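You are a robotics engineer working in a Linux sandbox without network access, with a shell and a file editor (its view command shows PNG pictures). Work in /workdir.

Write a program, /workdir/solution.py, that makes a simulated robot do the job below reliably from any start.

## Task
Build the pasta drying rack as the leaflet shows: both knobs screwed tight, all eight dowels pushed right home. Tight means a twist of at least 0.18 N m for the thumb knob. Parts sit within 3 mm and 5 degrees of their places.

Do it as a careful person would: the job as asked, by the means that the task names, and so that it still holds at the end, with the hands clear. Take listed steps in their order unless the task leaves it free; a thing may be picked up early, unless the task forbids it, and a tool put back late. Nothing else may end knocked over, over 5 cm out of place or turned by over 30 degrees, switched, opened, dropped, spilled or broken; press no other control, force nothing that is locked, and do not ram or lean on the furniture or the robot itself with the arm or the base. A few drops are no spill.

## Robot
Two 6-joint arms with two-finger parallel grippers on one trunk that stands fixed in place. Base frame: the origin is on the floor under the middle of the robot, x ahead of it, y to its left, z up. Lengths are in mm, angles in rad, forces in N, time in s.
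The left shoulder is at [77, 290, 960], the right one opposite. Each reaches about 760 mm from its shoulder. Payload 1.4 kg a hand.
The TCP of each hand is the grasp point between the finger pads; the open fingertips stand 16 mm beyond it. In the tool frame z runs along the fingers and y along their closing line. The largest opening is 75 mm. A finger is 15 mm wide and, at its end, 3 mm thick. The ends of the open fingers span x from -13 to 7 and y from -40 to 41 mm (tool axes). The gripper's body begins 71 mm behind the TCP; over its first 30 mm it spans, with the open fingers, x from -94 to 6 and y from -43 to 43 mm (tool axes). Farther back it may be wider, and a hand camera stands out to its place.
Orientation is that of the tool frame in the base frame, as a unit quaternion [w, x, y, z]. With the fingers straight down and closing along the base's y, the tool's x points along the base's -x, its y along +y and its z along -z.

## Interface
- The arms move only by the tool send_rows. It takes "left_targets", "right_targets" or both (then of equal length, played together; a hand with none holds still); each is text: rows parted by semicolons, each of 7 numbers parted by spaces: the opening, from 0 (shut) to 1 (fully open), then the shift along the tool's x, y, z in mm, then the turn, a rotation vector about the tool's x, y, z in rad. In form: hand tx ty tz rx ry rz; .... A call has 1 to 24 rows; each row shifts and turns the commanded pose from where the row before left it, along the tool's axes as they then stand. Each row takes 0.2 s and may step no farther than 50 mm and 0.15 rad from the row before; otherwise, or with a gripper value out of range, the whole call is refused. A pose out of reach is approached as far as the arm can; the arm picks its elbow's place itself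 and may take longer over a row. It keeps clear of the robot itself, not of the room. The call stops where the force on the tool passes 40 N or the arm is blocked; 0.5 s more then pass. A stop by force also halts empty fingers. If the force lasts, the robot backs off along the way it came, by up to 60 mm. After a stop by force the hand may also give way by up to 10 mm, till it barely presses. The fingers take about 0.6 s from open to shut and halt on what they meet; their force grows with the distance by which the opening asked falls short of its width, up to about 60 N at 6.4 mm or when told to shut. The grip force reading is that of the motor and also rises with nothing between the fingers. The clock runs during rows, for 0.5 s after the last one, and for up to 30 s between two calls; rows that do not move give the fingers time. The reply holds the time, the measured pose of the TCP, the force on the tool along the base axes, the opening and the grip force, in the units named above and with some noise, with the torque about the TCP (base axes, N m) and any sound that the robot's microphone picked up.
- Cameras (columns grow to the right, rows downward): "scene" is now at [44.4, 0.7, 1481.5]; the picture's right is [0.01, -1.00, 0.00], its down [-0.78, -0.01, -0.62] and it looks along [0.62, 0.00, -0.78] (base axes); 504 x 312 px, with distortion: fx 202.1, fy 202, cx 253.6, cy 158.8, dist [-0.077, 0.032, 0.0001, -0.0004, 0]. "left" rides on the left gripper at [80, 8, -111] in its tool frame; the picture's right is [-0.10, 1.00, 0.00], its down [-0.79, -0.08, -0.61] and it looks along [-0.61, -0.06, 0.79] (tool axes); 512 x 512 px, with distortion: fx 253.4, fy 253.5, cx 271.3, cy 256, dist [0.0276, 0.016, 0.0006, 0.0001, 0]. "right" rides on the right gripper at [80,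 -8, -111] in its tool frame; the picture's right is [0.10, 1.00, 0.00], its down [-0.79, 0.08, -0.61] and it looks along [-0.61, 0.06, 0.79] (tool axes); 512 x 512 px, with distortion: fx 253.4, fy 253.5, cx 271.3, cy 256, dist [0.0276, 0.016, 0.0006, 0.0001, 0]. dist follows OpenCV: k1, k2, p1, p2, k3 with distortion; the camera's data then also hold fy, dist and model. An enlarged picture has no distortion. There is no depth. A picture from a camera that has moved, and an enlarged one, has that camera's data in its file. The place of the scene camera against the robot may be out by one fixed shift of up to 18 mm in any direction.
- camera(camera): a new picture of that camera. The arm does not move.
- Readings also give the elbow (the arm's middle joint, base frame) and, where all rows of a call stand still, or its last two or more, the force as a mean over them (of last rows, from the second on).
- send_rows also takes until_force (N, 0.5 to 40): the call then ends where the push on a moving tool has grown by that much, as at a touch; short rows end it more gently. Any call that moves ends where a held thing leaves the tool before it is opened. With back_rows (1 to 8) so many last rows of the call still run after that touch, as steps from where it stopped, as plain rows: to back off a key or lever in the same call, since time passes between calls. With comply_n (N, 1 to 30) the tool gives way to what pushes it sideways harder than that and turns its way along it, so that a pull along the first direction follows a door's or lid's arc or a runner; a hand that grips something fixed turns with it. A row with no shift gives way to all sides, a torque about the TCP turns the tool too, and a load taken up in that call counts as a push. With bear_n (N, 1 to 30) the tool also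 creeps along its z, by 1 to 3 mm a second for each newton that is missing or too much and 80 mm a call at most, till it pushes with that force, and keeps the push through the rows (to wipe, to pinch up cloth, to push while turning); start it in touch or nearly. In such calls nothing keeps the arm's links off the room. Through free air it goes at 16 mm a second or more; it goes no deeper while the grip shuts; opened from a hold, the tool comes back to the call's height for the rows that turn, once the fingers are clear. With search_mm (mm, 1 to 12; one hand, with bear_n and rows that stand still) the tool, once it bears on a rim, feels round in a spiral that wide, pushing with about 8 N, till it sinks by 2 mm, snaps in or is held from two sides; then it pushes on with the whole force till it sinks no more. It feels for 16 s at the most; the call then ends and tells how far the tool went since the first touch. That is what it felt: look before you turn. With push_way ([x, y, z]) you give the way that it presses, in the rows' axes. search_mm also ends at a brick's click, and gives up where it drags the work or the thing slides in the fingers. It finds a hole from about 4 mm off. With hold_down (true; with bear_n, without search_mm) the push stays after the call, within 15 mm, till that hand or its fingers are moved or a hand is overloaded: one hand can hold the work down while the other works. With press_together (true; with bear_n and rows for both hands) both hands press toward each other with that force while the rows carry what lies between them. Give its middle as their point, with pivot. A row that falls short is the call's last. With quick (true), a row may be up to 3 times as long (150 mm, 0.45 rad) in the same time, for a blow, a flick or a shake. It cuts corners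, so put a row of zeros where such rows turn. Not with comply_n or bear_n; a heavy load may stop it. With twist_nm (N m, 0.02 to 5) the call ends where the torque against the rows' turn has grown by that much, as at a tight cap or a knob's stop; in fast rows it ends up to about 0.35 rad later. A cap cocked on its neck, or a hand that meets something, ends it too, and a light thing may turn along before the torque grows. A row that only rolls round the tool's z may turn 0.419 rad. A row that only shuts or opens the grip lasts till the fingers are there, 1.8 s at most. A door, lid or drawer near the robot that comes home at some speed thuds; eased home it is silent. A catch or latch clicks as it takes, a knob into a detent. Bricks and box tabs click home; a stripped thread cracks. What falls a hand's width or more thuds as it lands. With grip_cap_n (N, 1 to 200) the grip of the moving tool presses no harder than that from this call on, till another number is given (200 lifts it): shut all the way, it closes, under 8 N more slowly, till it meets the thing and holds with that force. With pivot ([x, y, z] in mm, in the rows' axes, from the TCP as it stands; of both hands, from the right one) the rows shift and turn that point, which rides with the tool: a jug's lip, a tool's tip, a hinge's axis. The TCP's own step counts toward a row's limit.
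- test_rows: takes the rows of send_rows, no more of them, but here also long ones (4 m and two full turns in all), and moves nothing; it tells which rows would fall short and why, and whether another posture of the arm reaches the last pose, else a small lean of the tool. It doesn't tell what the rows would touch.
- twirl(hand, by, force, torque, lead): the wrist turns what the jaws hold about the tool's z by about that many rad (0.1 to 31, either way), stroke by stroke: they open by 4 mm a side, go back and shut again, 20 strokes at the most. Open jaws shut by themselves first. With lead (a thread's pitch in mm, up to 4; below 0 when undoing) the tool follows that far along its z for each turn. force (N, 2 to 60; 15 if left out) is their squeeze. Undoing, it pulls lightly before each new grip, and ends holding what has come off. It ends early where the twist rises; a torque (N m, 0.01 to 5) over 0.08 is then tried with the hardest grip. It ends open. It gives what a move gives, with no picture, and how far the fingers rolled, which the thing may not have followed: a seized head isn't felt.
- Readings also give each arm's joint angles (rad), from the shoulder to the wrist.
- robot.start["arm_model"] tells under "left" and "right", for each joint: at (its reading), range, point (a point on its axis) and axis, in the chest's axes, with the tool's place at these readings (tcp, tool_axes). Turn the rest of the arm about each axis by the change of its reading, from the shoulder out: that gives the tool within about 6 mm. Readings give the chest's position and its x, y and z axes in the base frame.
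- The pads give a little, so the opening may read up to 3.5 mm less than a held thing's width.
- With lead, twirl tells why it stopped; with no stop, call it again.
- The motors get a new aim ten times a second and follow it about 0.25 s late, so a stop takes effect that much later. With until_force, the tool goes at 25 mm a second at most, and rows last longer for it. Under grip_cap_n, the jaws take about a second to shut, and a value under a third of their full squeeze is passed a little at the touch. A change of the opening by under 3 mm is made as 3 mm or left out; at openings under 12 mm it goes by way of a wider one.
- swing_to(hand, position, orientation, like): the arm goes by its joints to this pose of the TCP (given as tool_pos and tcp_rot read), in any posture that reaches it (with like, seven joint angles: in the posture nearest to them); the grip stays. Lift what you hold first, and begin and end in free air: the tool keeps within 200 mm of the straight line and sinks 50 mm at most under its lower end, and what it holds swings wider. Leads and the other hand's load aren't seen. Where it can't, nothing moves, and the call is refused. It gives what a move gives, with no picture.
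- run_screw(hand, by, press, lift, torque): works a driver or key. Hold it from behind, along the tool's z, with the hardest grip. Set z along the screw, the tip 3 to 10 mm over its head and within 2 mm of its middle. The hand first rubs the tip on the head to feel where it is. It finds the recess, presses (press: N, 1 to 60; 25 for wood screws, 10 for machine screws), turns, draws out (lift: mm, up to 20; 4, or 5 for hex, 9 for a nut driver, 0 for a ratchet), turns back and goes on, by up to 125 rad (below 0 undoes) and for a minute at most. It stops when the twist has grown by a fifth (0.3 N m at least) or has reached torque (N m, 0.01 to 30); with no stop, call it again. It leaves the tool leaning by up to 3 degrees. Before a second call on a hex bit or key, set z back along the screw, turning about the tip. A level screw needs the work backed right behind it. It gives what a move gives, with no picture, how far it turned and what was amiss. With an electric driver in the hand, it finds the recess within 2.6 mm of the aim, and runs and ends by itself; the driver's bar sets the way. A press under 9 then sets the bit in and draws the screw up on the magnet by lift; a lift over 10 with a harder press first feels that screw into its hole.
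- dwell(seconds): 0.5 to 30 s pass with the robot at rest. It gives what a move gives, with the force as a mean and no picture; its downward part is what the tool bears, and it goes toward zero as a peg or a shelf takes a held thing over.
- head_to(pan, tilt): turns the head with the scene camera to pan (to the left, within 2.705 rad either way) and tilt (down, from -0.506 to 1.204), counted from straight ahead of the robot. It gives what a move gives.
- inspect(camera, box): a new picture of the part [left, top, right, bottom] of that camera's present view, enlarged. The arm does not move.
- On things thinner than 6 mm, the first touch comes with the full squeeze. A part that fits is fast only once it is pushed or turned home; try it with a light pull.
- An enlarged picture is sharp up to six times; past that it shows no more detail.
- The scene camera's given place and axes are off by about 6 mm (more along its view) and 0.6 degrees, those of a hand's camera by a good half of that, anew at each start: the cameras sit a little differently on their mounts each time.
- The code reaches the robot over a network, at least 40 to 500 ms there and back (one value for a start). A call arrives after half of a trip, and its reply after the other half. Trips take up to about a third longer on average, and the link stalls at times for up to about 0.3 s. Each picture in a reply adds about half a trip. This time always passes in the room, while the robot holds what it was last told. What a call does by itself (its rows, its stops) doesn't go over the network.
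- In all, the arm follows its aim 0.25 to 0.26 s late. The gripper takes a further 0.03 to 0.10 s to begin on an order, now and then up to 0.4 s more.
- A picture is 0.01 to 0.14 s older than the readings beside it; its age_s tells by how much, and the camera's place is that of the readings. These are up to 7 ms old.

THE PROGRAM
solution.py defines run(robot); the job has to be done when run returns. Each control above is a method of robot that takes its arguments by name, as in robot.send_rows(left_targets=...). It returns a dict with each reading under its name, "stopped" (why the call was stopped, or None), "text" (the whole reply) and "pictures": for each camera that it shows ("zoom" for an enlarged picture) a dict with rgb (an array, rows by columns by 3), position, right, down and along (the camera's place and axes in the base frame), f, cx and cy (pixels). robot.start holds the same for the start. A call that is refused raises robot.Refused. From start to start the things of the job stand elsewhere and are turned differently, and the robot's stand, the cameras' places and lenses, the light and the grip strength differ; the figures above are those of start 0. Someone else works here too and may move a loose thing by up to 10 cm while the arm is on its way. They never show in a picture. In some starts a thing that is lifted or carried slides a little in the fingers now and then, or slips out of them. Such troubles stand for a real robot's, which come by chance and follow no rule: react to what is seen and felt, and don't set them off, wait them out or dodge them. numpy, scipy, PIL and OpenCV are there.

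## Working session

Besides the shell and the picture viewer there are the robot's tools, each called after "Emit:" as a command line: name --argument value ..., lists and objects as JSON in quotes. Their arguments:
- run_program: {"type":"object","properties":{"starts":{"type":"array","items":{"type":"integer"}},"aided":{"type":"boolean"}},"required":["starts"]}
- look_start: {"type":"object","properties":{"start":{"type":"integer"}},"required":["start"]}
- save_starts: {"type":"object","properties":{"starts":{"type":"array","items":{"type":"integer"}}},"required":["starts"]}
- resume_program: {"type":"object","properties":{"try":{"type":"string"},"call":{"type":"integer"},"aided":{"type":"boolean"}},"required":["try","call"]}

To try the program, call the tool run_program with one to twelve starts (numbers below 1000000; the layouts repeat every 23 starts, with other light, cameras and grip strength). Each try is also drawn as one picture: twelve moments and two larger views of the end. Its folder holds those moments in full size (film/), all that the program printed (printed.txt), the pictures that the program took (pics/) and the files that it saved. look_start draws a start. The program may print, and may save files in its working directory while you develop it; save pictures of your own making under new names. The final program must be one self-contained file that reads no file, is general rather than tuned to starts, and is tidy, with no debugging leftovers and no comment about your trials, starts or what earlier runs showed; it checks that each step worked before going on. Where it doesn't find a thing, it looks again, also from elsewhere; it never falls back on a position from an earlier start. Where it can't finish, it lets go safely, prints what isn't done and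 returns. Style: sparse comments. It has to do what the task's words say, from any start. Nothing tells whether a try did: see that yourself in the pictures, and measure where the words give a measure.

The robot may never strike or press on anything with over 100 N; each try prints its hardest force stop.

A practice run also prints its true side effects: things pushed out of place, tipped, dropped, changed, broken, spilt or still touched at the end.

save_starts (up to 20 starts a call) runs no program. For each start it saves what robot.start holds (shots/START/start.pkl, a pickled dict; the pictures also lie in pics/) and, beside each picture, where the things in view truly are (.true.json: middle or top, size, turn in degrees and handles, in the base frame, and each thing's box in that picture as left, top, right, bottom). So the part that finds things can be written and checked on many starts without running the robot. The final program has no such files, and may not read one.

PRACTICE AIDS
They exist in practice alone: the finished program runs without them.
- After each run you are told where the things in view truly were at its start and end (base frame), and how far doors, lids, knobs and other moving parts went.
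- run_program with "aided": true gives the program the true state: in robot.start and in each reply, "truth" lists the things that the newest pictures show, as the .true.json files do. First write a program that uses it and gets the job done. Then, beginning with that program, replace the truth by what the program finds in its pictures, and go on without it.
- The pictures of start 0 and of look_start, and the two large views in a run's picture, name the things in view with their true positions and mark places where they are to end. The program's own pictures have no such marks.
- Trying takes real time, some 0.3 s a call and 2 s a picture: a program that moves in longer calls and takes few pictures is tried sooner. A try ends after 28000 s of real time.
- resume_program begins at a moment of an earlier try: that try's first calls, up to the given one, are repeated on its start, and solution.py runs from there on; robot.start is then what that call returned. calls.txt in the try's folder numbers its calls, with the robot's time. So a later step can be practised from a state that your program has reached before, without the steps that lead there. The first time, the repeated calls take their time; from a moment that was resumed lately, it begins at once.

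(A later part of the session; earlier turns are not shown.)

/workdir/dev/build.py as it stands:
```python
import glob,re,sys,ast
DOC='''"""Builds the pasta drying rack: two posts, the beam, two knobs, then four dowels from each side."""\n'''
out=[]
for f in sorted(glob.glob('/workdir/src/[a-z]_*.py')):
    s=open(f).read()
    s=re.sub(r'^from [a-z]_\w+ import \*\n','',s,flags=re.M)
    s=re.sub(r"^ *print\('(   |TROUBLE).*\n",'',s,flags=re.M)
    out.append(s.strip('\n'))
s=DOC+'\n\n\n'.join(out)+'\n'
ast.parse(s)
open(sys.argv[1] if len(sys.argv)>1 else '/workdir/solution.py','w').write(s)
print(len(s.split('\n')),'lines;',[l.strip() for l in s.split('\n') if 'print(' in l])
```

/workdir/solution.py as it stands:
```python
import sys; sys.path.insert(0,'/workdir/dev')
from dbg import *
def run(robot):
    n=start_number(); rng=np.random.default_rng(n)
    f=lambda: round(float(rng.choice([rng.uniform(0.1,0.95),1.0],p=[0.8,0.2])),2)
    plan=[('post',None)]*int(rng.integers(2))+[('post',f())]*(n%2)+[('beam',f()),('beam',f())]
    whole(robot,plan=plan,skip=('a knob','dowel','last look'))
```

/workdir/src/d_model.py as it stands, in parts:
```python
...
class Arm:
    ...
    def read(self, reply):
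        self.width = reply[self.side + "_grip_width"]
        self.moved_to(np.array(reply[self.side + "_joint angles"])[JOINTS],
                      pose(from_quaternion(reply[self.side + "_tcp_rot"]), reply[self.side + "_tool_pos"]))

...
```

Emit:
run_program --starts '[400,401,402,403,404,405,406,407,408,409,410,411]' --aided true

```text
start 400: the program ran to its end; ended at 439 s after 424 calls; force stops 0; side effects: none; picture: runs/060_start400/film.png
truly, at the start (base frame, mm): pasta rack foot middle [554.0, 34.0, 762.0], turned 106.0 degrees; pasta rack post middle [653.0, -115.0, 864.0], turned -90.0 degrees; pasta rack post middle [652.0, -195.0, 864.0], turned -90.0 degrees; pasta rack beam middle [545.0, 196.0, 767.0], turned -91.0 degrees; drying dowel middle [438.0, 315.0, 766.0], turned 180.0 degrees; drying dowel middle [478.0, 315.0, 766.0], turned 180.0 degrees; drying dowel middle [518.0, 315.0, 766.0], turned 180.0 degrees; drying dowel middle [558.0, 315.0, 766.0], turned 180.0 degrees; drying dowel middle [437.0, -285.0, 766.0], turned 180.0 degrees; drying dowel middle [477.0, -285.0, 766.0], turned 180.0 degrees; drying dowel middle [517.0, -285.0, 766.0], turned 180.0 degrees; drying dowel middle [557.0, -285.0, 766.0], turned 180.0 degrees; thumb knob middle [543.0, -125.0, 760.0], turned -90.0 degrees; thumb knob middle [378.0, -83.0, 755.0], turned 94.0 degrees; yellow t-shirt middle [660.0, -547.0, 772.0], its own corners (two of the hem, then the upper outer ends) [[665.0, -626.0, 741.0], [656.0, -554.0, 741.0], [759.0, -498.0, 741.0], [584.0, -602.0, 741.0]], the middle of its top edge [683.0, -463.0, 745.0], 20% lying open
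truly, at the end (base frame, mm): pasta rack foot middle [465.0, 34.0, 762.0], turned 91.0 degrees; pasta rack post middle [565.0, 36.0, 866.0], turned -90.0 degrees; pasta rack post middle [364.0, 32.0, 866.0], turned -89.0 degrees; pasta rack beam middle [465.0, 33.0, 957.0], turned -89.0 degrees; drying dowel middle [438.0, 315.0, 766.0], turned 180.0 degrees; drying dowel middle [478.0, 315.0, 766.0], turned 180.0 degrees; drying dowel middle [518.0, 315.0, 766.0], turned 180.0 degrees; drying dowel middle [558.0, 315.0, 766.0], turned 180.0 degrees; drying dowel middle [437.0, -285.0, 766.0], turned 180.0 degrees; drying dowel middle [477.0, -285.0, 766.0], turned 180.0 degrees; drying dowel middle [517.0, -285.0, 766.0], turned 180.0 degrees; drying dowel middle [557.0, -285.0, 766.0], turned 180.0 degrees; thumb knob middle [543.0, -125.0, 760.0], turned -90.0 degrees; thumb knob middle [378.0, -83.0, 755.0], turned 94.0 degrees
DROP beam 0.42 at [592.77 154.07 967.88] call 240
DROP  width 0.0 [([605.0, 155.0, 767.0], -86.0, 0)] foot [462.  34. 763.]
TROUBLE Trouble('the beam slipped from the grip')
TROUBLE Trouble('the beam has left its place')
DROP beam 0.23 at [591.75 151.38 899.37] call 298
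DROP  width 0.0 [([594.0, 150.0, 767.0], -86.0, 0)] foot [462.  34. 763.]
TROUBLE Trouble('the beam slipped from the grip')
TROUBLE Trouble('the beam has left its place')
The rack is built; the knobs took  N m.
FINISHED call 423 t 438.5

start 401: the program ran to its end; ended at 1476 s after 1433 calls; force stops 0; side effects: pasta post is still touched; picture: runs/060_start401/film.png
truly, at the start (base frame, mm): pasta rack foot middle [558.0, -25.0, 762.0], turned -88.0 degrees; pasta rack post middle [642.0, -153.0, 864.0], turned -88.0 degrees; pasta rack post middle [644.0, -233.0, 864.0], turned -88.0 degrees; pasta rack beam middle [499.0, 114.0, 767.0], turned 93.0 degrees; drying dowel middle [414.0, 270.0, 766.0], turned -178.0 degrees; drying dowel middle [454.0, 272.0, 766.0], turned -178.0 degrees; drying dowel middle [494.0, 273.0, 766.0], turned -178.0 degrees; drying dowel middle [534.0, 274.0, 766.0], turned -178.0 degrees; drying dowel middle [432.0, -329.0, 766.0], turned -178.0 degrees; drying dowel middle [472.0, -328.0, 766.0], turned -178.0 degrees; drying dowel middle [512.0, -327.0, 766.0], turned -178.0 degrees; drying dowel middle [552.0, -326.0, 766.0], turned -178.0 degrees; thumb knob middle [553.0, -131.0, 760.0], turned 80.0 degrees; thumb knob middle [373.0, -111.0, 757.0], turned -97.0 degrees; blue work board middle [538.0, -26.0, 754.0], turned -88.0 degrees
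truly, at the end (base frame, mm): pasta rack foot middle [558.0, -23.0, 762.0], turned -88.0 degrees; pasta rack post middle [642.0, -153.0, 864.0], turned -88.0 degrees; pasta rack post middle [460.0, -25.0, 885.0], turned -66.0 degrees; pasta rack beam middle [499.0, 114.0, 767.0], turned 93.0 degrees; drying dowel middle [414.0, 271.0, 766.0], turned -178.0 degrees; drying dowel middle [454.0, 272.0, 766.0], turned -178.0 degrees; drying dowel middle [494.0, 273.0, 766.0], turned -178.0 degrees; drying dowel middle [534.0, 274.0, 766.0], turned -178.0 degrees; drying dowel middle [432.0, -329.0, 766.0], turned -178.0 degrees; drying dowel middle [472.0, -328.0, 766.0], turned -178.0 degrees; drying dowel middle [552.0, -326.0, 766.0], turned -178.0 degrees; thumb knob middle [538.0, -109.0, 760.0], turned -169.0 degrees; thumb knob middle [372.0, -111.0, 756.0], turned -99.0 degrees; blue work board middle [538.0, -26.0, 754.0], turned -88.0 degrees; pasta rack leaflet middle [850.0, 79.0, 873.0], turned -92.0 degrees
DROP post 0.43 at [ 559.28 -175.72  908.36] call 87
DROP  width 4.6 [([642.0, -153.0, 864.0], -88.0, 0), ([525.0, -80.0, 851.0], -88.0, 32)] foot [555. -24. 762.]
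TROUBLE Trouble('the post slipped from the grip')
TROUBLE Trouble('the post would not go in')
TROUBLE Trouble('the post would not go in')
TROUBLE Trouble('there is no place to lay the post down')
TROUBLE Trouble('the post would not go home')
TROUBLE Trouble('the post would not go in')
TROUBLE Trouble('the post would not go in')
Traceback (most recent call last):

start 402: the program ran to its end; ended at 498 s after 460 calls; force stops 0; side effects: none; picture: runs/060_start402/film.png
truly, at the start (base frame, mm): pasta rack foot middle [569.0, -42.0, 762.0], turned -91.0 degrees; pasta rack post middle [647.0, -173.0, 864.0], turned -91.0 degrees; pasta rack post middle [646.0, -253.0, 864.0], turned -91.0 degrees; pasta rack beam middle [571.0, 113.0, 767.0], turned -91.0 degrees; drying dowel middle [438.0, 260.0, 766.0], turned 179.0 degrees; drying dowel middle [478.0, 260.0, 766.0], turned 179.0 degrees; drying dowel middle [518.0, 259.0, 766.0], turned 179.0 degrees; drying dowel middle [558.0, 259.0, 766.0], turned 179.0 degrees; drying dowel middle [429.0, -340.0, 766.0], turned 179.0 degrees; drying dowel middle [469.0, -340.0, 766.0], turned 179.0 degrees; drying dowel middle [509.0, -341.0, 766.0], turned 179.0 degrees; drying dowel middle [549.0, -341.0, 766.0], turned 179.0 degrees; thumb knob middle [552.0, -162.0, 760.0], turned 15.0 degrees; thumb knob middle [396.0, -127.0, 760.0], turned -130.0 degrees; blue work board middle [549.0, -41.0, 754.0], turned -91.0 degrees
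truly, at the end (base frame, mm): pasta rack foot middle [470.0, -17.0, 762.0], turned -92.0 degrees; pasta rack post middle [570.0, -20.0, 866.0], turned -92.0 degrees; pasta rack post middle [370.0, -14.0, 866.0], turned -92.0 degrees; pasta rack beam middle [469.0, -17.0, 957.0], turned 88.0 degrees; drying dowel middle [438.0, 260.0, 766.0], turned 179.0 degrees; drying dowel middle [478.0, 260.0, 766.0], turned 179.0 degrees; drying dowel middle [518.0, 259.0, 766.0], turned 179.0 degrees; drying dowel middle [558.0, 259.0, 766.0], turned 179.0 degrees; drying dowel middle [429.0, -340.0, 766.0], turned 179.0 degrees; drying dowel middle [469.0, -340.0, 766.0], turned 179.0 degrees; drying dowel middle [509.0, -341.0, 766.0], turned 179.0 degrees; drying dowel middle [549.0, -341.0, 766.0], turned 179.0 degrees; thumb knob middle [552.0, -162.0, 760.0], turned 15.0 degrees; thumb knob middle [396.0, -127.0, 760.0], turned -130.0 degrees
DROP beam 1.0 at [ 474.1   -14.   1020.81] call 247
DROP  width 0.0 [([472.0, 85.0, 774.0], -4.0, 90)] foot [472. -17. 762.]
TROUBLE Trouble('the beam slipped from the grip')
TROUBLE Trouble('the beam is not where it was')
TROUBLE Trouble('the beam is not where it was')
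TROUBLE Trouble('the beam has left its place')
DROP beam 0.13 at [491.82  86.8  841.25] call 359
DROP  width 0.0 [([493.0, 72.0, 776.0], 92.0, 148)] foot [472. -17. 762.]
TROUBLE Trouble('the beam slipped from the grip')
The rack is built; the knobs took  N m.
FINISHED call 459 t 497.8

start 403: the program ran to its end; ended at 508 s after 448 calls; force stops 0; side effects: none; picture: runs/060_start403/film.png
truly, at the start (base frame, mm): pasta rack foot middle [457.0, 21.0, 762.0], turned -91.0 degrees; pasta rack post middle [535.0, -111.0, 864.0], turned -91.0 degrees; pasta rack post middle [533.0, -191.0, 864.0], turned -91.0 degrees; pasta rack beam middle [471.0, 144.0, 767.0], turned -83.0 degrees; drying dowel middle [328.0, 323.0, 766.0], turned 179.0 degrees; drying dowel middle [368.0, 322.0, 766.0], turned 179.0 degrees; drying dowel middle [408.0, 322.0, 766.0], turned 179.0 degrees; drying dowel middle [448.0, 321.0, 766.0], turned 179.0 degrees; drying dowel middle [316.0, -277.0, 766.0], turned 179.0 degrees; drying dowel middle [356.0, -278.0, 766.0], turned 179.0 degrees; drying dowel middle [396.0, -278.0, 766.0], turned 179.0 degrees; drying dowel middle [436.0, -279.0, 766.0], turned 179.0 degrees; thumb knob middle [460.0, -145.0, 760.0], turned -4.0 degrees; thumb knob middle [352.0, -130.0, 760.0], turned -178.0 degrees; blue work board middle [437.0, 21.0, 754.0], turned -91.0 degrees
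truly, at the end (base frame, mm): pasta rack foot middle [407.0, 6.0, 762.0], turned -88.0 degrees; pasta rack post middle [307.0, 3.0, 866.0], turned 1.0 degrees; pasta rack post middle [507.0, 9.0, 866.0], turned -89.0 degrees; pasta rack beam middle [406.0, 6.0, 957.0], turned 92.0 degrees; drying dowel middle [328.0, 323.0, 766.0], turned 179.0 degrees; drying dowel middle [368.0, 322.0, 766.0], turned 179.0 degrees; drying dowel middle [408.0, 322.0, 766.0], turned 179.0 degrees; drying dowel middle [448.0, 321.0, 766.0], turned 179.0 degrees; drying dowel middle [316.0, -277.0, 766.0], turned 179.0 degrees; drying dowel middle [356.0, -278.0, 766.0], turned 179.0 degrees; drying dowel middle [396.0, -278.0, 766.0], turned 179.0 degrees; drying dowel middle [436.0, -279.0, 766.0], turned 179.0 degrees; thumb knob middle [460.0, -145.0, 760.0], turned -4.0 degrees; thumb knob middle [352.0, -130.0, 760.0], turned -178.0 degrees; yellow t-shirt middle [560.0, -547.0, 772.0], its own corners (two of the hem, then the upper outer ends) [[565.0, -626.0, 741.0], [556.0, -554.0, 741.0], [659.0, -498.0, 741.0], [484.0, -602.0, 741.0]], the middle of its top edge [583.0, -463.0, 745.0], 20% lying open; checked towel middle [575.0, 570.0, 764.0], its own corners [[472.0, 656.0, 745.0], [549.0, 576.0, 741.0], [693.0, 578.0, 741.0], [609.0, 462.0, 742.0]], 16% lying open
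DROP post 0.9 at [327.07  11.55 903.86] call 176
DROP  width 23.4 [([314.0, 11.0, 884.0], 0.0, 1), ([510.0, 11.0, 866.0], -91.0, 0)] foot [414.  12. 761.]
DROP beam 0.86 at [ 422.95   27.31 1020.66] call 237
DROP  width 0.0 [([429.0, 181.0, 767.0], 79.0, 180)] foot [414.  12. 761.]
TROUBLE Trouble('the beam slipped from the grip')
TROUBLE Trouble('the beam has left its place')
DROP beam 1.0 at [ 415.61   13.76 1023.89] call 294
DROP  width 0.0 [([415.0, 13.0, 993.0], 89.0, 180)] foot [414.  13. 761.]
TROUBLE Trouble('the beam slipped from the grip')
TROUBLE Trouble('the beam is not where it was')
TROUBLE Trouble('the beam has left its place')
The rack is built; the knobs took  N m.
FINISHED call 447 t 506.2

start 404: the program ran to its end; ended at 473 s after 420 calls; force stops 0; side effects: none; picture: runs/060_start404/film.png
truly, at the start (base frame, mm): pasta rack foot middle [451.0, 9.0, 762.0], turned -92.0 degrees; pasta rack post middle [526.0, -124.0, 864.0], turned -92.0 degrees; pasta rack post middle [523.0, -204.0, 864.0], turned -92.0 degrees; pasta rack beam middle [459.0, 115.0, 767.0], turned 86.0 degrees; drying dowel middle [329.0, 314.0, 766.0], turned 178.0 degrees; drying dowel middle [369.0, 313.0, 766.0], turned 178.0 degrees; drying dowel middle [408.0, 311.0, 766.0], turned 178.0 degrees; drying dowel middle [448.0, 310.0, 766.0], turned 178.0 degrees; drying dowel middle [304.0, -285.0, 766.0], turned 178.0 degrees; drying dowel middle [344.0, -287.0, 766.0], turned 178.0 degrees; drying dowel middle [384.0, -288.0, 766.0], turned 178.0 degrees; drying dowel middle [424.0, -290.0, 766.0], turned 178.0 degrees; thumb knob middle [439.0, -108.0, 760.0], turned -166.0 degrees; thumb knob middle [296.0, -95.0, 760.0], turned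 -53.0 degrees; blue work board middle [431.0, 10.0, 754.0], turned -92.0 degrees
truly, at the end (base frame, mm): pasta rack foot middle [425.0, 2.0, 762.0], turned -94.0 degrees; pasta rack post middle [325.0, 10.0, 866.0], turned -4.0 degrees; pasta rack post middle [525.0, -5.0, 866.0], turned -94.0 degrees; pasta rack beam middle [426.0, 1.0, 957.0], turned 86.0 degrees; drying dowel middle [329.0, 314.0, 766.0], turned 178.0 degrees; drying dowel middle [369.0, 313.0, 766.0], turned 178.0 degrees; drying dowel middle [408.0, 311.0, 766.0], turned 178.0 degrees; drying dowel middle [448.0, 310.0, 766.0], turned 178.0 degrees; drying dowel middle [304.0, -285.0, 766.0], turned 178.0 degrees; drying dowel middle [344.0, -287.0, 766.0], turned 178.0 degrees; drying dowel middle [384.0, -288.0, 766.0], turned 178.0 degrees; drying dowel middle [424.0, -290.0, 766.0], turned 178.0 degrees; thumb knob middle [439.0, -108.0, 760.0], turned -166.0 degrees; thumb knob middle [296.0, -95.0, 760.0], turned -53.0 degrees; yellow t-shirt middle [560.0, -547.0, 772.0], its own corners (two of the hem, then the upper outer ends) [[565.0, -626.0, 741.0], [556.0, -554.0, 741.0], [659.0, -498.0, 741.0], [484.0, -602.0, 741.0]], the middle of its top edge [583.0, -463.0, 745.0], 20% lying open; checked towel middle [575.0, 570.0, 764.0], its own corners [[472.0, 656.0, 745.0], [549.0, 576.0, 741.0], [693.0, 578.0, 741.0], [609.0, 462.0, 742.0]], 16% lying open
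DROP beam 0.57 at [462.62 110.94 989.55] call 239
DROP  width 0.0 [([461.0, 110.0, 767.0], 86.0, 0)] foot [425.   2. 762.]
TROUBLE Trouble('the beam slipped from the grip')
TROUBLE Trouble('the beam has left its place')
DROP beam 0.42 at [472.03 105.39 946.4 ] call 296
DROP  width 0.0 [([471.0, 106.0, 767.0], 87.0, 0)] foot [425.   2. 762.]
TROUBLE Trouble('the beam slipped from the grip')
TROUBLE Trouble('the beam has left its place')
The rack is built; the knobs took  N m.
FINISHED call 419 t 472.6

start 405: the program ran to its end; ended at 1005 s after 1048 calls; force stops 0; side effects: pasta post was dropped, not set down; pasta beam was dropped, not set down; picture: runs/060_start405/film.png
truly, at the start (base frame, mm): pasta rack foot middle [516.0, -36.0, 762.0], turned -90.0 degrees; pasta rack post middle [596.0, -166.0, 864.0], turned -90.0 degrees; pasta rack post middle [596.0, -246.0, 864.0], turned -90.0 degrees; pasta rack beam middle [516.0, 119.0, 767.0], turned -90.0 degrees; drying dowel middle [381.0, 264.0, 766.0], turned -180.0 degrees; drying dowel middle [421.0, 264.0, 766.0], turned -180.0 degrees; drying dowel middle [461.0, 264.0, 766.0], turned -180.0 degrees; drying dowel middle [501.0, 264.0, 766.0], turned -180.0 degrees; drying dowel middle [381.0, -336.0, 766.0], turned -180.0 degrees; drying dowel middle [421.0, -336.0, 766.0], turned -180.0 degrees; drying dowel middle [461.0, -336.0, 766.0], turned -180.0 degrees; drying dowel middle [501.0, -336.0, 766.0], turned -180.0 degrees; thumb knob middle [486.0, -176.0, 760.0], turned -90.0 degrees; thumb knob middle [341.0, -147.0, 760.0], turned -151.0 degrees; blue work board middle [496.0, -36.0, 754.0], turned -90.0 degrees
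truly, at the end (base frame, mm): pasta rack foot middle [406.0, -5.0, 762.0], turned -91.0 degrees; pasta rack post middle [306.0, -3.0, 866.0], turned -92.0 degrees; pasta rack post middle [506.0, -8.0, 866.0], turned -1.0 degrees; pasta rack beam middle [407.0, -5.0, 957.0], turned -92.0 degrees; drying dowel middle [380.0, 264.0, 766.0], turned -180.0 degrees; drying dowel middle [420.0, 264.0, 766.0], turned -180.0 degrees; drying dowel middle [460.0, 264.0, 766.0], turned -180.0 degrees; drying dowel middle [500.0, 264.0, 766.0], turned -180.0 degrees; drying dowel middle [381.0, -336.0, 766.0], turned -180.0 degrees; drying dowel middle [421.0, -336.0, 766.0], turned -180.0 degrees; drying dowel middle [461.0, -336.0, 766.0], turned -180.0 degrees; drying dowel middle [501.0, -336.0, 766.0], turned -180.0 degrees; thumb knob middle [486.0, -176.0, 760.0], turned -90.0 degrees; thumb knob middle [341.0, -147.0, 760.0], turned -151.0 degrees; checked towel middle [624.0, 520.0, 764.0], its own corners [[522.0, 606.0, 745.0], [599.0, 526.0, 741.0], [743.0, 528.0, 741.0], [658.0, 412.0, 742.0]], 16% lying open; yellow t-shirt middle [610.0, -597.0, 772.0], its own corners (two of the hem, then the upper outer ends) [[615.0, -676.0, 741.0], [606.0, -604.0, 741.0], [709.0, -548.0, 741.0], [534.0, -652.0, 741.0]], the middle of its top edge [633.0, -513.0, 745.0], 20% lying open
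DROP post 0.27 at [ 647.11 -194.34 1018.76] call 90
DROP  width 0.0 [([596.0, -166.0, 864.0], -90.0, 0), ([613.0, -19.0, 784.0], 63.0, 90)] foot [516. -36. 762.]
TROUBLE Trouble('the post slipped from the grip')
TROUBLE Trouble('the post is not where it was')
TROUBLE Trouble('the post has left its place')
TROUBLE Trouble('the post would not go in')
TROUBLE Trouble('the post would not go in')
TROUBLE Trouble('the post would not go in')
DROP beam 0.85 at [ 448.04   12.69 1027.28] call 860
DROP  width 0.0 [([449.0, 109.0, 767.0], -82.0, 0)] foot [406.  -5. 762.]
TROUBLE Trouble('the beam slipped from the grip')
TROUBLE Trouble('the beam has left its place')
DROP beam 0.51 at [454.66 105.23 972.73] call 916
DROP  width 0.0 [([455.0, 104.0, 767.0], -81.0, 0)] foot [406.  -5. 761.]
TROUBLE Trouble('the beam slipped from the grip')
TROUBLE Trouble('the beam has left its place')
The rack is built; the knobs took  N m.
FINISHED call 1047 t 1005.0

start 406: the program ran to its end; ended at 282 s after 274 calls; force stops 0; side effects: none; picture: runs/060_start406/film.png
truly, at the start (base frame, mm): pasta rack foot middle [555.0, -23.0, 762.0], turned -93.0 degrees; pasta rack post middle [629.0, -156.0, 864.0], turned -93.0 degrees; pasta rack post middle [626.0, -236.0, 864.0], turned -93.0 degrees; pasta rack beam middle [411.0, 116.0, 767.0], turned 79.0 degrees; drying dowel middle [434.0, 283.0, 766.0], turned 177.0 degrees; drying dowel middle [474.0, 281.0, 766.0], turned 177.0 degrees; drying dowel middle [514.0, 279.0, 766.0], turned 177.0 degrees; drying dowel middle [554.0, 278.0, 766.0], turned 177.0 degrees; drying dowel middle [407.0, -316.0, 766.0], turned 177.0 degrees; drying dowel middle [447.0, -318.0, 766.0], turned 177.0 degrees; drying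 dowel middle [487.0, -320.0, 766.0], turned 177.0 degrees; drying dowel middle [527.0, -322.0, 766.0], turned 177.0 degrees; thumb knob middle [544.0, -191.0, 760.0], turned -4.0 degrees; thumb knob middle [395.0, -164.0, 760.0], turned -153.0 degrees; blue work board middle [535.0, -22.0, 754.0], turned -93.0 degrees
truly, at the end (base frame, mm): pasta rack foot middle [445.0, -32.0, 762.0], turned -90.0 degrees; pasta rack post middle [545.0, -33.0, 866.0], turned -89.0 degrees; pasta rack post middle [345.0, -32.0, 866.0], turned -90.0 degrees; pasta rack beam middle [445.0, -33.0, 957.0], turned 90.0 degrees; drying dowel middle [434.0, 283.0, 766.0], turned 177.0 degrees; drying dowel middle [474.0, 281.0, 766.0], turned 177.0 degrees; drying dowel middle [514.0, 279.0, 766.0], turned 177.0 degrees; drying dowel middle [554.0, 278.0, 766.0], turned 177.0 degrees; drying dowel middle [407.0, -316.0, 766.0], turned 177.0 degrees; drying dowel middle [447.0, -318.0, 766.0], turned 177.0 degrees; drying dowel middle [487.0, -320.0, 766.0], turned 177.0 degrees; drying dowel middle [526.0, -322.0, 766.0], turned 177.0 degrees; thumb knob middle [544.0, -191.0, 760.0], turned -4.0 degrees; thumb knob middle [395.0, -164.0, 760.0], turned -153.0 degrees
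DROP beam 1.0 at [ 445.82  -28.13 1023.53] call 244
DROP  width 0.0 [([445.0, -33.0, 957.0], 90.0, 0)] foot [446. -30. 763.]
TROUBLE Trouble('the beam slipped from the grip')
The rack is built; the knobs took  N m.
FINISHED call 273 t 281.8

start 407: the program ran to its end; ended at 344 s after 388 calls; force stops 0; side effects: none; picture: runs/060_start407/film.png
truly, at the start (base frame, mm): pasta rack foot middle [561.0, -14.0, 762.0], turned -90.0 degrees; pasta rack post middle [641.0, -143.0, 864.0], turned -90.0 degrees; pasta rack post middle [641.0, -223.0, 864.0], turned -90.0 degrees; pasta rack beam middle [450.0, 131.0, 767.0], turned 74.0 degrees; drying dowel middle [426.0, 286.0, 766.0], turned -180.0 degrees; drying dowel middle [466.0, 286.0, 766.0], turned -180.0 degrees; drying dowel middle [506.0, 286.0, 766.0], turned -180.0 degrees; drying dowel middle [546.0, 286.0, 766.0], turned -180.0 degrees; drying dowel middle [427.0, -314.0, 766.0], turned -180.0 degrees; drying dowel middle [467.0, -314.0, 766.0], turned -180.0 degrees; drying dowel middle [507.0, -314.0, 766.0], turned -180.0 degrees; drying dowel middle [547.0, -314.0, 766.0], turned -180.0 degrees; thumb knob middle [539.0, -116.0, 760.0], turned 31.0 degrees; thumb knob middle [400.0, -175.0, 760.0], turned -119.0 degrees; blue work board middle [541.0, -14.0, 754.0], turned -90.0 degrees
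truly, at the end (base frame, mm): pasta rack foot middle [460.0, -15.0, 762.0], turned -89.0 degrees; pasta rack post middle [560.0, -14.0, 866.0], turned -89.0 degrees; pasta rack post middle [360.0, -16.0, 866.0], turned -89.0 degrees; pasta rack beam middle [637.0, 82.0, 778.0], turned 117.0 degrees; drying dowel middle [426.0, 286.0, 766.0], turned -180.0 degrees; drying dowel middle [466.0, 286.0, 766.0], turned -180.0 degrees; drying dowel middle [506.0, 286.0, 766.0], turned -180.0 degrees; drying dowel middle [546.0, 286.0, 766.0], turned -180.0 degrees; drying dowel middle [427.0, -314.0, 766.0], turned -180.0 degrees; drying dowel middle [467.0, -314.0, 766.0], turned -180.0 degrees; drying dowel middle [507.0, -314.0, 766.0], turned -180.0 degrees; drying dowel middle [547.0, -314.0, 766.0], turned -180.0 degrees; thumb knob middle [539.0, -116.0, 760.0], turned 31.0 degrees; thumb knob middle [400.0, -175.0, 760.0], turned -119.0 degrees
DROP post 1.0 at [461.11 -17.62 901.56] call 87
DROP  width 23.4 [([641.0, -143.0, 864.0], -90.0, 0), ([461.0, -14.0, 866.0], -90.0, 0)] foot [561. -17. 761.]
DROP beam 0.52 at [ 566.22   28.52 1013.46] call 248
DROP  width 0.0 [([590.0, 76.0, 774.0], -1.0, 90)] foot [460. -18. 762.]
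TROUBLE Trouble('the beam slipped from the grip')
TROUBLE Trouble('the beam is not where it was')
TROUBLE Trouble('the beam has left its place')
DROP beam 0.35 at [619.6  112.22 934.3 ] call 329
DROP  width 0.0 [([637.0, 82.0, 778.0], 117.0, 10)] foot [460. -18. 762.]
TROUBLE Trouble('the beam slipped from the grip')
TROUBLE Trouble('no beam lies where a hand can take it')
TROUBLE Trouble('no beam lies where a hand can take it')
TROUBLE Trouble('no beam lies where a hand can take it')
Traceback (most recent call last):

start 408: the program ran to its end; ended at 600 s after 544 calls; force stops 0; side effects: none; picture: runs/060_start408/film.png
truly, at the start (base frame, mm): pasta rack foot middle [518.0, 87.0, 762.0], turned -103.0 degrees; pasta rack post middle [646.0, -51.0, 864.0], turned -91.0 degrees; pasta rack post middle [645.0, -131.0, 864.0], turned -91.0 degrees; pasta rack beam middle [569.0, 235.0, 767.0], turned -91.0 degrees; drying dowel middle [436.0, 382.0, 766.0], turned 179.0 degrees; drying dowel middle [476.0, 382.0, 766.0], turned 179.0 degrees; drying dowel middle [516.0, 381.0, 766.0], turned 179.0 degrees; drying dowel middle [556.0, 381.0, 766.0], turned 179.0 degrees; drying dowel middle [429.0, -218.0, 766.0], turned 179.0 degrees; drying dowel middle [469.0, -218.0, 766.0], turned 179.0 degrees; drying dowel middle [509.0, -219.0, 766.0], turned 179.0 degrees; drying dowel middle [549.0, -219.0, 766.0], turned 179.0 degrees; thumb knob middle [563.0, -88.0, 760.0], turned 27.0 degrees; thumb knob middle [410.0, -38.0, 760.0], turned -175.0 degrees; yellow t-shirt middle [660.0, -497.0, 772.0], its own corners (two of the hem, then the upper outer ends) [[665.0, -576.0, 741.0], [656.0, -504.0, 741.0], [759.0, -448.0, 741.0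], [584.0, -552.0, 741.0]], the middle of its top edge [683.0, -413.0, 745.0], 20% lying open
truly, at the end (base frame, mm): pasta rack foot middle [461.0, 80.0, 762.0], turned -90.0 degrees; pasta rack post middle [561.0, 79.0, 866.0], turned -90.0 degrees; pasta rack post middle [361.0, 80.0, 866.0], turned -1.0 degrees; pasta rack beam middle [461.0, 80.0, 957.0], turned -91.0 degrees; drying dowel middle [436.0, 382.0, 766.0], turned 179.0 degrees; drying dowel middle [476.0, 382.0, 766.0], turned 179.0 degrees; drying dowel middle [516.0, 381.0, 766.0], turned 179.0 degrees; drying dowel middle [556.0, 381.0, 766.0], turned 179.0 degrees; drying dowel middle [429.0, -218.0, 766.0], turned 179.0 degrees; drying dowel middle [469.0, -218.0, 766.0], turned 179.0 degrees; drying dowel middle [509.0, -219.0, 766.0], turned 179.0 degrees; drying dowel middle [549.0, -219.0, 766.0], turned 179.0 degrees; thumb knob middle [563.0, -88.0, 760.0], turned 27.0 degrees; thumb knob middle [410.0, -38.0, 760.0], turned -175.0 degrees; yellow t-shirt middle [660.0, -497.0, 772.0], its own corners (two of the hem, then the upper outer ends) [[665.0, -576.0, 741.0], [656.0, -504.0, 741.0], [759.0, -448.0, 741.0], [584.0, -552.0, 741.0]], the middle of its top edge [683.0, -413.0, 745.0], 20% lying open
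TROUBLE Trouble('the rack is not where it should be')
DROP beam 0.12 at [578.95 202.94 853.99] call 339
DROP  width 0.0 [([582.0, 207.0, 767.0], -90.0, 0)] foot [458.  74. 761.]
TROUBLE Trouble('the beam slipped from the grip')
TROUBLE Trouble('the beam has left its place')
DROP beam 0.69 at [ 493.41  160.82 1029.21] call 397
DROP  width 0.0 [([494.0, 192.0, 774.0], -110.0, 90)] foot [458.  74. 760.]
TROUBLE Trouble('the beam slipped from the grip')
TROUBLE Trouble('the beam has left its place')
The rack is built; the knobs took  N m.
FINISHED call 543 t 599.6

start 409: the program ran to its end; ended at 906 s after 698 calls; force stops 0; side effects: none; picture: runs/060_start409/film.png
truly, at the start (base frame, mm): pasta rack foot middle [533.0, 8.0, 762.0], turned -87.0 degrees; pasta rack post middle [592.0, -159.0, 864.0], turned -90.0 degrees; pasta rack post middle [593.0, -239.0, 864.0], turned -90.0 degrees; pasta rack beam middle [413.0, 148.0, 767.0], turned -87.0 degrees; drying dowel middle [375.0, 270.0, 766.0], turned -180.0 degrees; drying dowel middle [415.0, 270.0, 766.0], turned -180.0 degrees; drying dowel middle [455.0, 270.0, 766.0], turned -180.0 degrees; drying dowel middle [495.0, 271.0, 766.0], turned -180.0 degrees; drying dowel middle [378.0, -330.0, 766.0], turned -180.0 degrees; drying dowel middle [418.0, -330.0, 766.0], turned -180.0 degrees; drying dowel middle [458.0, -330.0, 766.0], turned -180.0 degrees; drying dowel middle [498.0, -329.0, 766.0], turned -180.0 degrees; thumb knob middle [524.0, -200.0, 760.0], turned -137.0 degrees; thumb knob middle [346.0, -157.0, 760.0], turned -175.0 degrees; blue work board middle [492.0, -29.0, 754.0], turned -90.0 degrees; yellow t-shirt middle [610.0, -597.0, 772.0], its own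 corners (two of the hem, then the upper outer ends) [[615.0, -676.0, 741.0], [606.0, -604.0, 741.0], [709.0, -548.0, 741.0], [534.0, -652.0, 741.0]], the middle of its top edge [633.0, -513.0, 745.0], 20% lying open
truly, at the end (base frame, mm): pasta rack foot middle [414.0, 7.0, 762.0], turned -91.0 degrees; pasta rack post middle [314.0, 9.0, 866.0], turned -92.0 degrees; pasta rack post middle [514.0, 4.0, 866.0], turned -1.0 degrees; pasta rack beam middle [415.0, 6.0, 957.0], turned -92.0 degrees; drying dowel middle [375.0, 270.0, 766.0], turned -180.0 degrees; drying dowel middle [415.0, 270.0, 766.0], turned -180.0 degrees; drying dowel middle [455.0, 270.0, 766.0], turned -180.0 degrees; drying dowel middle [495.0, 271.0, 766.0], turned -180.0 degrees; drying dowel middle [378.0, -330.0, 766.0], turned -180.0 degrees; drying dowel middle [418.0, -330.0, 766.0], turned -180.0 degrees; drying dowel middle [458.0, -330.0, 766.0], turned -180.0 degrees; drying dowel middle [498.0, -334.0, 766.0], turned 0.0 degrees; thumb knob middle [524.0, -200.0, 760.0], turned -137.0 degrees; thumb knob middle [346.0, -157.0, 760.0], turned -175.0 degrees; checked towel middle [624.0, 520.0, 764.0], its own corners [[522.0, 606.0, 745.0], [599.0, 526.0, 741.0], [743.0, 528.0, 741.0], [658.0, 412.0, 742.0]], 16% lying open; yellow t-shirt middle [610.0, -597.0, 772.0], its own corners (two of the hem, then the upper outer ends) [[615.0, -676.0, 741.0], [606.0, -604.0, 741.0], [709.0, -548.0, 741.0], [534.0, -652.0, 741.0]], the middle of its top edge [633.0, -513.0, 745.0], 20% lying open
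DROP post 0.4 at [ 538.61 -225.34  923.  ] call 87
DROP  width 0.0 [([592.0, -159.0, 864.0], -90.0, 0), ([461.0, -152.0, 769.0], 116.0, 87)] foot [533.   8. 761.]
TROUBLE Trouble('the post slipped from the grip')
TROUBLE Trouble('the post has left its place')
TROUBLE Trouble('no post lies where a hand can take it')
TROUBLE Trouble('the rack is not where it should be')
DROP beam 0.84 at [ 447.61   55.69 1031.63] call 447
DROP  width 0.0 [([450.0, 51.0, 787.0], -86.0, 0)] foot [414.   7. 761.]
TROUBLE Trouble('the beam slipped from the grip')
TROUBLE Trouble('the beam has left its place')
DROP beam 0.15 at [434.39  91.89 837.99] call 505
DROP  width 0.0 [([423.0, 113.0, 767.0], -85.0, 0)] foot [414.   7. 761.]
TROUBLE Trouble('the beam slipped from the grip')
TROUBLE Trouble('the beam has left its place')
The rack is built; the knobs took  N m.
FINISHED call 697 t 905.4

start 410: the program ran to its end; ended at 430 s after 417 calls; force stops 0; side effects: none; picture: runs/060_start410/film.png
truly, at the start (base frame, mm): pasta rack foot middle [457.0, -40.0, 762.0], turned -116.0 degrees; pasta rack post middle [628.0, -173.0, 864.0], turned -92.0 degrees; pasta rack post middle [625.0, -253.0, 864.0], turned -92.0 degrees; pasta rack beam middle [494.0, 110.0, 767.0], turned 89.0 degrees; drying dowel middle [431.0, 265.0, 766.0], turned 178.0 degrees; drying dowel middle [471.0, 264.0, 766.0], turned 178.0 degrees; drying dowel middle [511.0, 262.0, 766.0], turned 178.0 degrees; drying dowel middle [551.0, 261.0, 766.0], turned 178.0 degrees; drying dowel middle [407.0, -334.0, 766.0], turned 178.0 degrees; drying dowel middle [447.0, -336.0, 766.0], turned 178.0 degrees; drying dowel middle [487.0, -337.0, 766.0], turned 178.0 degrees; drying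 dowel middle [527.0, -339.0, 766.0], turned 178.0 degrees; thumb knob middle [538.0, -187.0, 760.0], turned 178.0 degrees; thumb knob middle [369.0, -190.0, 760.0], turned -51.0 degrees
truly, at the end (base frame, mm): pasta rack foot middle [445.0, -15.0, 762.0], turned -91.0 degrees; pasta rack post middle [350.0, -18.0, 867.0], turned -91.0 degrees; pasta rack post middle [545.0, -17.0, 866.0], turned -91.0 degrees; pasta rack beam middle [442.0, -69.0, 947.0], turned 62.0 degrees; drying dowel middle [431.0, 265.0, 766.0], turned 178.0 degrees; drying dowel middle [471.0, 264.0, 766.0], turned 178.0 degrees; drying dowel middle [511.0, 262.0, 766.0], turned 178.0 degrees; drying dowel middle [551.0, 261.0, 766.0], turned 178.0 degrees; drying dowel middle [407.0, -334.0, 766.0], turned 178.0 degrees; drying dowel middle [447.0, -336.0, 766.0], turned 178.0 degrees; drying dowel middle [487.0, -337.0, 766.0], turned 178.0 degrees; drying dowel middle [527.0, -339.0, 766.0], turned 178.0 degrees; thumb knob middle [538.0, -187.0, 760.0], turned 178.0 degrees; thumb knob middle [369.0, -190.0, 760.0], turned -51.0 degrees
DROP beam 0.48 at [499.75 101.1  978.39] call 234
DROP  width 0.0 [([499.0, 105.0, 767.0], 89.0, 0)] foot [443. -18. 763.]
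TROUBLE Trouble('the beam slipped from the grip')
TROUBLE Trouble('the beam has left its place')
DROP beam 1.0 at [ 442.77  -16.36 1022.74] call 291
DROP  width 0.0 [([436.0, -18.0, 981.0], 88.0, 8)] foot [443. -18. 763.]
TROUBLE Trouble('the beam slipped from the grip')
TROUBLE Trouble('the beam is not where it was')
TROUBLE Trouble('the beam has left its place')
TROUBLE Trouble('no beam lies where a hand can take it')
TROUBLE Trouble('no beam lies where a hand can take it')
Traceback (most recent call last):

start 411: the program ran to its end; ended at 380 s after 409 calls; force stops 0; side effects: none; picture: runs/060_start411/film.png
truly, at the start (base frame, mm): pasta rack foot middle [551.0, -2.0, 762.0], turned 76.0 degrees; pasta rack post middle [646.0, -155.0, 864.0], turned -89.0 degrees; pasta rack post middle [646.0, -235.0, 864.0], turned -89.0 degrees; pasta rack beam middle [563.0, 129.0, 767.0], turned -89.0 degrees; drying dowel middle [426.0, 273.0, 766.0], turned -179.0 degrees; drying dowel middle [466.0, 273.0, 766.0], turned -179.0 degrees; drying dowel middle [506.0, 274.0, 766.0], turned -179.0 degrees; drying dowel middle [546.0, 274.0, 766.0], turned -179.0 degrees; drying dowel middle [432.0, -327.0, 766.0], turned -179.0 degrees; drying dowel middle [472.0, -327.0, 766.0], turned -179.0 degrees; drying dowel middle [512.0, -326.0, 766.0], turned -179.0 degrees; drying dowel middle [552.0, -326.0, 766.0], turned -179.0 degrees; thumb knob middle [552.0, -148.0, 760.0], turned 2.0 degrees; thumb knob middle [407.0, -160.0, 760.0], turned 76.0 degrees; blue work board middle [544.0, -26.0, 754.0], turned -89.0 degrees
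truly, at the end (base frame, mm): pasta rack foot middle [457.0, -1.0, 762.0], turned 89.0 degrees; pasta rack post middle [557.0, -3.0, 866.0], turned -91.0 degrees; pasta rack post middle [357.0, 1.0, 866.0], turned -91.0 degrees; pasta rack beam middle [446.0, -113.0, 774.0], turned -3.0 degrees; drying dowel middle [426.0, 273.0, 766.0], turned -179.0 degrees; drying dowel middle [466.0, 273.0, 766.0], turned -179.0 degrees; drying dowel middle [506.0, 274.0, 766.0], turned -179.0 degrees; drying dowel middle [546.0, 274.0, 766.0], turned -179.0 degrees; drying dowel middle [432.0, -327.0, 766.0], turned -179.0 degrees; drying dowel middle [472.0, -327.0, 766.0], turned -179.0 degrees; drying dowel middle [512.0, -326.0, 766.0], turned -179.0 degrees; drying dowel middle [552.0, -326.0, 766.0], turned -179.0 degrees; thumb knob middle [552.0, -177.0, 760.0], turned -2.0 degrees; thumb knob middle [407.0, -160.0, 760.0], turned 76.0 degrees; blue work board middle [544.0, -26.0, 754.0], turned -89.0 degrees
DROP post 1.0 at [452.25  20.57 904.22] call 86
DROP  width 23.4 [([646.0, -155.0, 864.0], -89.0, 0), ([452.0, 22.0, 884.0], -105.0, 2)] foot [550.  -2. 760.]
DROP beam 1.0 at [ 456.96   -0.33 1015.62] call 253
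DROP  width 0.0 [([446.0, -113.0, 774.0], -3.0, 90)] foot [457.  -1. 760.]
TROUBLE Trouble('the beam slipped from the grip')
TROUBLE Trouble('the beam is not where it was')
TROUBLE Trouble('the beam is not where it was')
TROUBLE Trouble('the beam is not where it was')
TROUBLE Trouble('the beam is not where it was')
TROUBLE Trouble('the beam is not where it was')
TROUBLE Trouble('the beam is not where it was')
Traceback (most recent call last):
```

```bash
cd /workdir; python3 dev/build.py >/dev/null; f(){ awk '/DROP '$2'/{f=1} f' runs/060_start$1/log.txt | grep "sighting\|TROUBLE\|STEP\|plan\|fetch\|lay\|pass\|HEARD\|ALONG [bp]\|   at \|standing\|$4" | head -$3 | cut -c1-170; echo; }; f 411 beam 22 xx; f 402 beam 22 xx; f 401 post 16 " look "
```

```text
  [254] HEARD ['heard: thud']
   at mind_grips:157 < play:147 < play2:127 < travel:234 < go:228 call 256
TROUBLE Trouble('the beam slipped from the grip')
STEP recover [False] call 256 t 256 real 385
   sighting knob 1.14 10 False 0.98 45 [ 551.48 -177.65  750.07] [0. 0. 1.]
STEP confirm [] call 278 t 264 real 404
   standing out beam 22.53 0.63
   at take:250 < confirm:125 < step:89 call 284
TROUBLE Trouble('the beam is not where it was')
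STEP recover [False] call 284 t 278 real 427
STEP confirm [] call 303 t 286 real 443
   standing out beam 24.29 0.65
   at take:250 < confirm:125 < step:89 call 309
TROUBLE Trouble('the beam is not where it was')
STEP recover [True] call 309 t 299 real 461
STEP confirm [] call 328 t 306 real 478
   standing out beam 24.28 0.64
   at take:250 < confirm:125 < step:89 call 334
TROUBLE Trouble('the beam is not where it was')
STEP recover [False] call 334 t 319 real 496
STEP confirm [] call 353 t 327 real 515
   standing out beam 25.36 0.66

  [248] HEARD ['heard: thud']
   at mind_grips:157 < play:147 < play2:127 < travel:234 < go:228 call 250
TROUBLE Trouble('the beam slipped from the grip')
STEP recover [False] call 250 t 271 real 365
STEP confirm [] call 271 t 279 real 385
   standing out beam 24.55 0.43
   at take:250 < confirm:125 < step:89 call 280
TROUBLE Trouble('the beam is not where it was')
STEP recover [False] call 280 t 305 real 411
STEP confirm [] call 299 t 312 real 427
   standing out beam 27.22 0.43
   at take:250 < confirm:125 < step:89 call 308
TROUBLE Trouble('the beam is not where it was')
STEP recover [True] call 308 t 338 real 451
STEP confirm [] call 327 t 346 real 467
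   at confirm:121 < step:89 call 333
TROUBLE Trouble('the beam has left its place')
STEP recover [False] call 333 t 365 real 488
   sighting beam 0.63 12 False 0.94 180 [472.34  85.2  776.74] [-0.06 -1.   -0.  ]
STEP set_beam [] call 351 t 365 real 508
   fetch left beam 12 [47.57  3.06 -0.  ] [-0.64 -0.77  0.  ]
   plan left beam [473.42  86.   819.  ] [-48.1    3.55  -0.01] [ 0.64 -0.77  0.  ] 0

   at mind_grips:157 < play:147 < play2:127 < travel:234 < go:228 call 90
TROUBLE Trouble('the post slipped from the grip')
STEP recover [False] call 90 t 106 real 141
   sighting knob 1.09 10 False 1.0 50 [ 535.28 -107.22  752.39] [0. 0. 1.]
STEP set_post [] call 112 t 112 real 174
   plan right post [ 155.14 -500.93  830.51] [ -2.3    0.01 205.99] [ 0.82 -0.   -0.57] 4
ALONG post 36 support 0.43 -> 0.45 moved [-0.  -0.2 -0.2] 2.6s
   look dist 48.4 aside [-56.2   9.2  -0. ] doubt 0.36 in hand [132.9  -9.4 167.6] [   2.2 -140.5   -3.9]
ALONG post 36 support 0.44 -> 0.53 moved [-0.5  0.1 15.2] 8.3s
   look dist 62.7 aside [-51.9   8.6  -0. ] doubt 0.24 in hand [123.4  -8.6 156. ] [   2.7 -140.5   -3.8]
ALONG post 36 support 0.33 -> 0.46 moved [ 0.4  0.  -7.1] 6.5s
   look dist 33.7 aside [-39.8 -12.7  -0. ] doubt 0.20 in hand [ 97.9  -1.8 184.6] [   3.7 -151.6   -1. ]
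ALONG post 36 support 0.41 -> 0.44 moved [  0.3   0.1 -11.6] 3.9s
   look dist 20.7 aside [1.7 4.6 0. ] doubt 0.13 in hand [ 99.   -1.4 199.2] [   4.9 -153.6   -1.1]
ALONG post 36 support 0.54 -> 0.54 moved [-0.   0.  -0.1] 2.8s
   look dist 18.7 aside [-1.1 -0.6 -0. ] doubt 0.11 in hand [100.6  -1.9 200.6] [   5.1 -153.9   -1.3]
```

```bash
cd /workdir; awk '/DROP post/{f=1} f' runs/060_start401/log.txt | grep -v "F[0-9.]* out" | sed -n '30,62p' | cut -c1-150; python3 - <<'EOF'
import glob,re,collections
d=collections.defaultdict(list)
for f in glob.glob('/workdir/runs/05[79]_*/log.txt')+glob.glob('/workdir/runs/060_*/log.txt'):
    L=open(f).read().split('\n')
    for i,l in enumerate(L):
        m=re.match(r'   standing out (\w+) (\S+) (\S+)',l)
        if m:
            v=[float(x) for k in range(1,7) for x in re.findall(r'\w\w:(\d\.\d\d)/',L[i-k])[:1]]
            d[m[1]].append((max(v),float(m[2]),float(m[3]),f[14:27]))
for k,v in d.items(): print(k,len(v),sorted(v)[:16])
EOF
```

```text
  fit123 [110] s6 t=112 (0.1s) s=0.8 kn:0.13/48
  fit124 [111] s6 t=112 (0.0s) s=0.0 kn:0.89/55
  fit125 [111] s6 t=112 (0.0s) s=0.1 kn:0.85/55
  fit126 [112] s6 t=112 (0.1s) s=0.2 kn:1.00/50
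  fit127 [112] s6 t=112 (0.1s) s=0.7 kn:0.68/51
  fit128 [112] s6 t=112 (0.1s) s=1.2 kn:0.61/47
  fit129 [112] s6 t=112 (0.1s) s=1.9 kn:0.62/45
  fit130 [112] s6 t=112 (0.1s) s=0.2 kn:0.43/33
  fit131 [112] s6 t=112 (0.1s) s=1.5 kn:0.51/40
  fit132 [112] s6 t=112 (0.1s) s=0.6 kn:0.44/42
  fit133 [112] s6 t=112 (0.1s) s=1.4 kn:0.63/35
  fit134 [112] s6 t=112 (0.1s) s=1.7 kn:0.67/40
  fit135 [112] s6 t=112 (0.1s) s=1.1 kn:0.63/45
   sighting knob 1.09 10 False 1.0 50 [ 535.28 -107.22  752.39] [0. 0. 1.]
STEP set_post [] call 112 t 112 real 174
   plan right post [ 155.14 -500.93  830.51] [ -2.3    0.01 205.99] [ 0.82 -0.   -0.57] 4
  fit136 [117] s4+r1+l2 t=130 (0.1s) s=1.5 fo:0.98/157
  fit137 [117] s4+r1+l2 t=130 (0.3s) s=1.3 fo:0.98/158
  fit138 [117] s4+r1+l2 t=130 (0.2s) s=1.2 fo:0.98/158
  fit139 [117] s4+r1+l2 t=130 (0.3s) s=3.4 po:0.50/225
  fit140 [117] s4+r1+l2 t=130 (0.3s) s=3.0 po:0.55/188
  fit141 [117] s4+r1+l2 t=130 (0.2s) s=2.1 po:0.49/201
  fit142 [117] s4+r1+l2 t=130 (0.1s) s=0.9 po:0.59/229
  fit143 [117] s4+r1+l2 t=130 (0.1s) s=1.0 po:0.59/231
  fit144 [117] s4+r1+l2 t=130 (0.2s) s=1.1 po:0.60/222
  fit145 [117] s4+r1+l2 t=130 (0.2s) s=1.0 po:0.50/236
  fit146 [117] s4+r1+l2 t=130 (0.3s) s=0.9 po:0.60/222
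  fit147 [117] s4+r1+l2 t=130 (0.3s) s=1.3 po:0.44/203
  fit148 [117] s4+r1+l2 t=130 (0.4s) s=0.9 po:0.57/211
  fit149 [117] s4+r1+l2 t=130 (0.2s) s=0.7 po:0.43/227
  fit150 [117] s4+r1+l2 t=130 (0.1s) s=1.1 po:0.56/163
ALONG post 36 support 0.43 -> 0.45 moved [-0.  -0.2 -0.2] 2.6s
   look dist 48.4 aside [-56.2   9.2  -0. ] doubt 0.36 in hand [132.9  -9.4 167.6] [   2.2 -140.5   -3.9]
post 70 [(0.55, 9.27, 0.61, '060_start405/'), (0.91, -0.07, 1.0, '057_start248/'), (0.92, 0.02, 1.0, '057_start244/'), (0.92, 0.1, 1.0, '060_start410/'), (0.92, 0.11, 0.89, '060_start406/'), (0.92, 0.27, 1.0, '057_start252/'), (0.92, 0.74, 1.0, '060_start407/'), (0.93, 0.04, 1.0, '060_start409/'), (0.93, 0.2, 0.96, '060_start408/'), (0.93, 0.63, 0.93, '060_start411/'), (0.94, -0.27, 0.87, '060_start404/'), (0.94, 0.02, 0.88, '059_start308/'), (0.94, 0.03, 0.91, '060_start410/'), (0.94, 0.05, 0.85, '057_start243/'), (0.94, 0.11, 0.66, '057_start241/'), (0.94, 0.13, 0.84, '060_start402/')]
beam 39 [(0.36, 0.11, 0.98, '060_start409/'), (0.38, 0.24, 0.93, '060_start402/'), (0.4, 0.49, 0.9, '060_start408/'), (0.41, 0.28, 0.99, '060_start405/'), (0.47, 0.35, 0.97, '060_start400/'), (0.51, 0.28, 0.98, '060_start404/'), (0.54, 22.53, 0.63, '060_start411/'), (0.54, 39.79, 0.67, '060_start407/'), (0.55, 22.91, 0.68, '060_start411/'), (0.55, 25.36, 0.66, '060_start411/'), (0.56, 0.24, 0.98, '060_start406/'), (0.56, 24.28, 0.64, '060_start411/'), (0.56, 24.29, 0.65, '060_start411/'), (0.56, 24.42, 0.68, '060_start403/'), (0.58, 26.16, 0.7, '060_start411/'), (0.61, -0.75, 1.0, '060_start403/')]
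dowel 488 [(0.81, -0.24, 1.0, '057_start252/'), (0.82, -0.26, 1.0, '057_start252/'), (0.83, -0.34, 1.0, '057_start252/'), (0.84, -0.41, 1.0, '057_start252/'), (0.85, 0.4, 1.0, '057_start241/'), (0.85, 0.48, 1.0, '059_start246/'), (0.85, 0.63, 1.0, '057_start248/'), (0.86, -0.26, 1.0, '059_start304/'), (0.86, 0.46, 1.0, '057_start241/'), (0.87, 0.52, 1.0, '059_start246/'), (0.87, 0.83, 1.0, '057_start230/'), (0.88, -0.86, 0.87, '057_start236/'), (0.88, -0.29, 1.0, '059_start306/'), (0.88, -0.23, 1.0, '059_start306/'), (0.88, 0.49, 1.0, '057_start248/'), (0.88, 0.73, 1.0, '057_start230/')]
```

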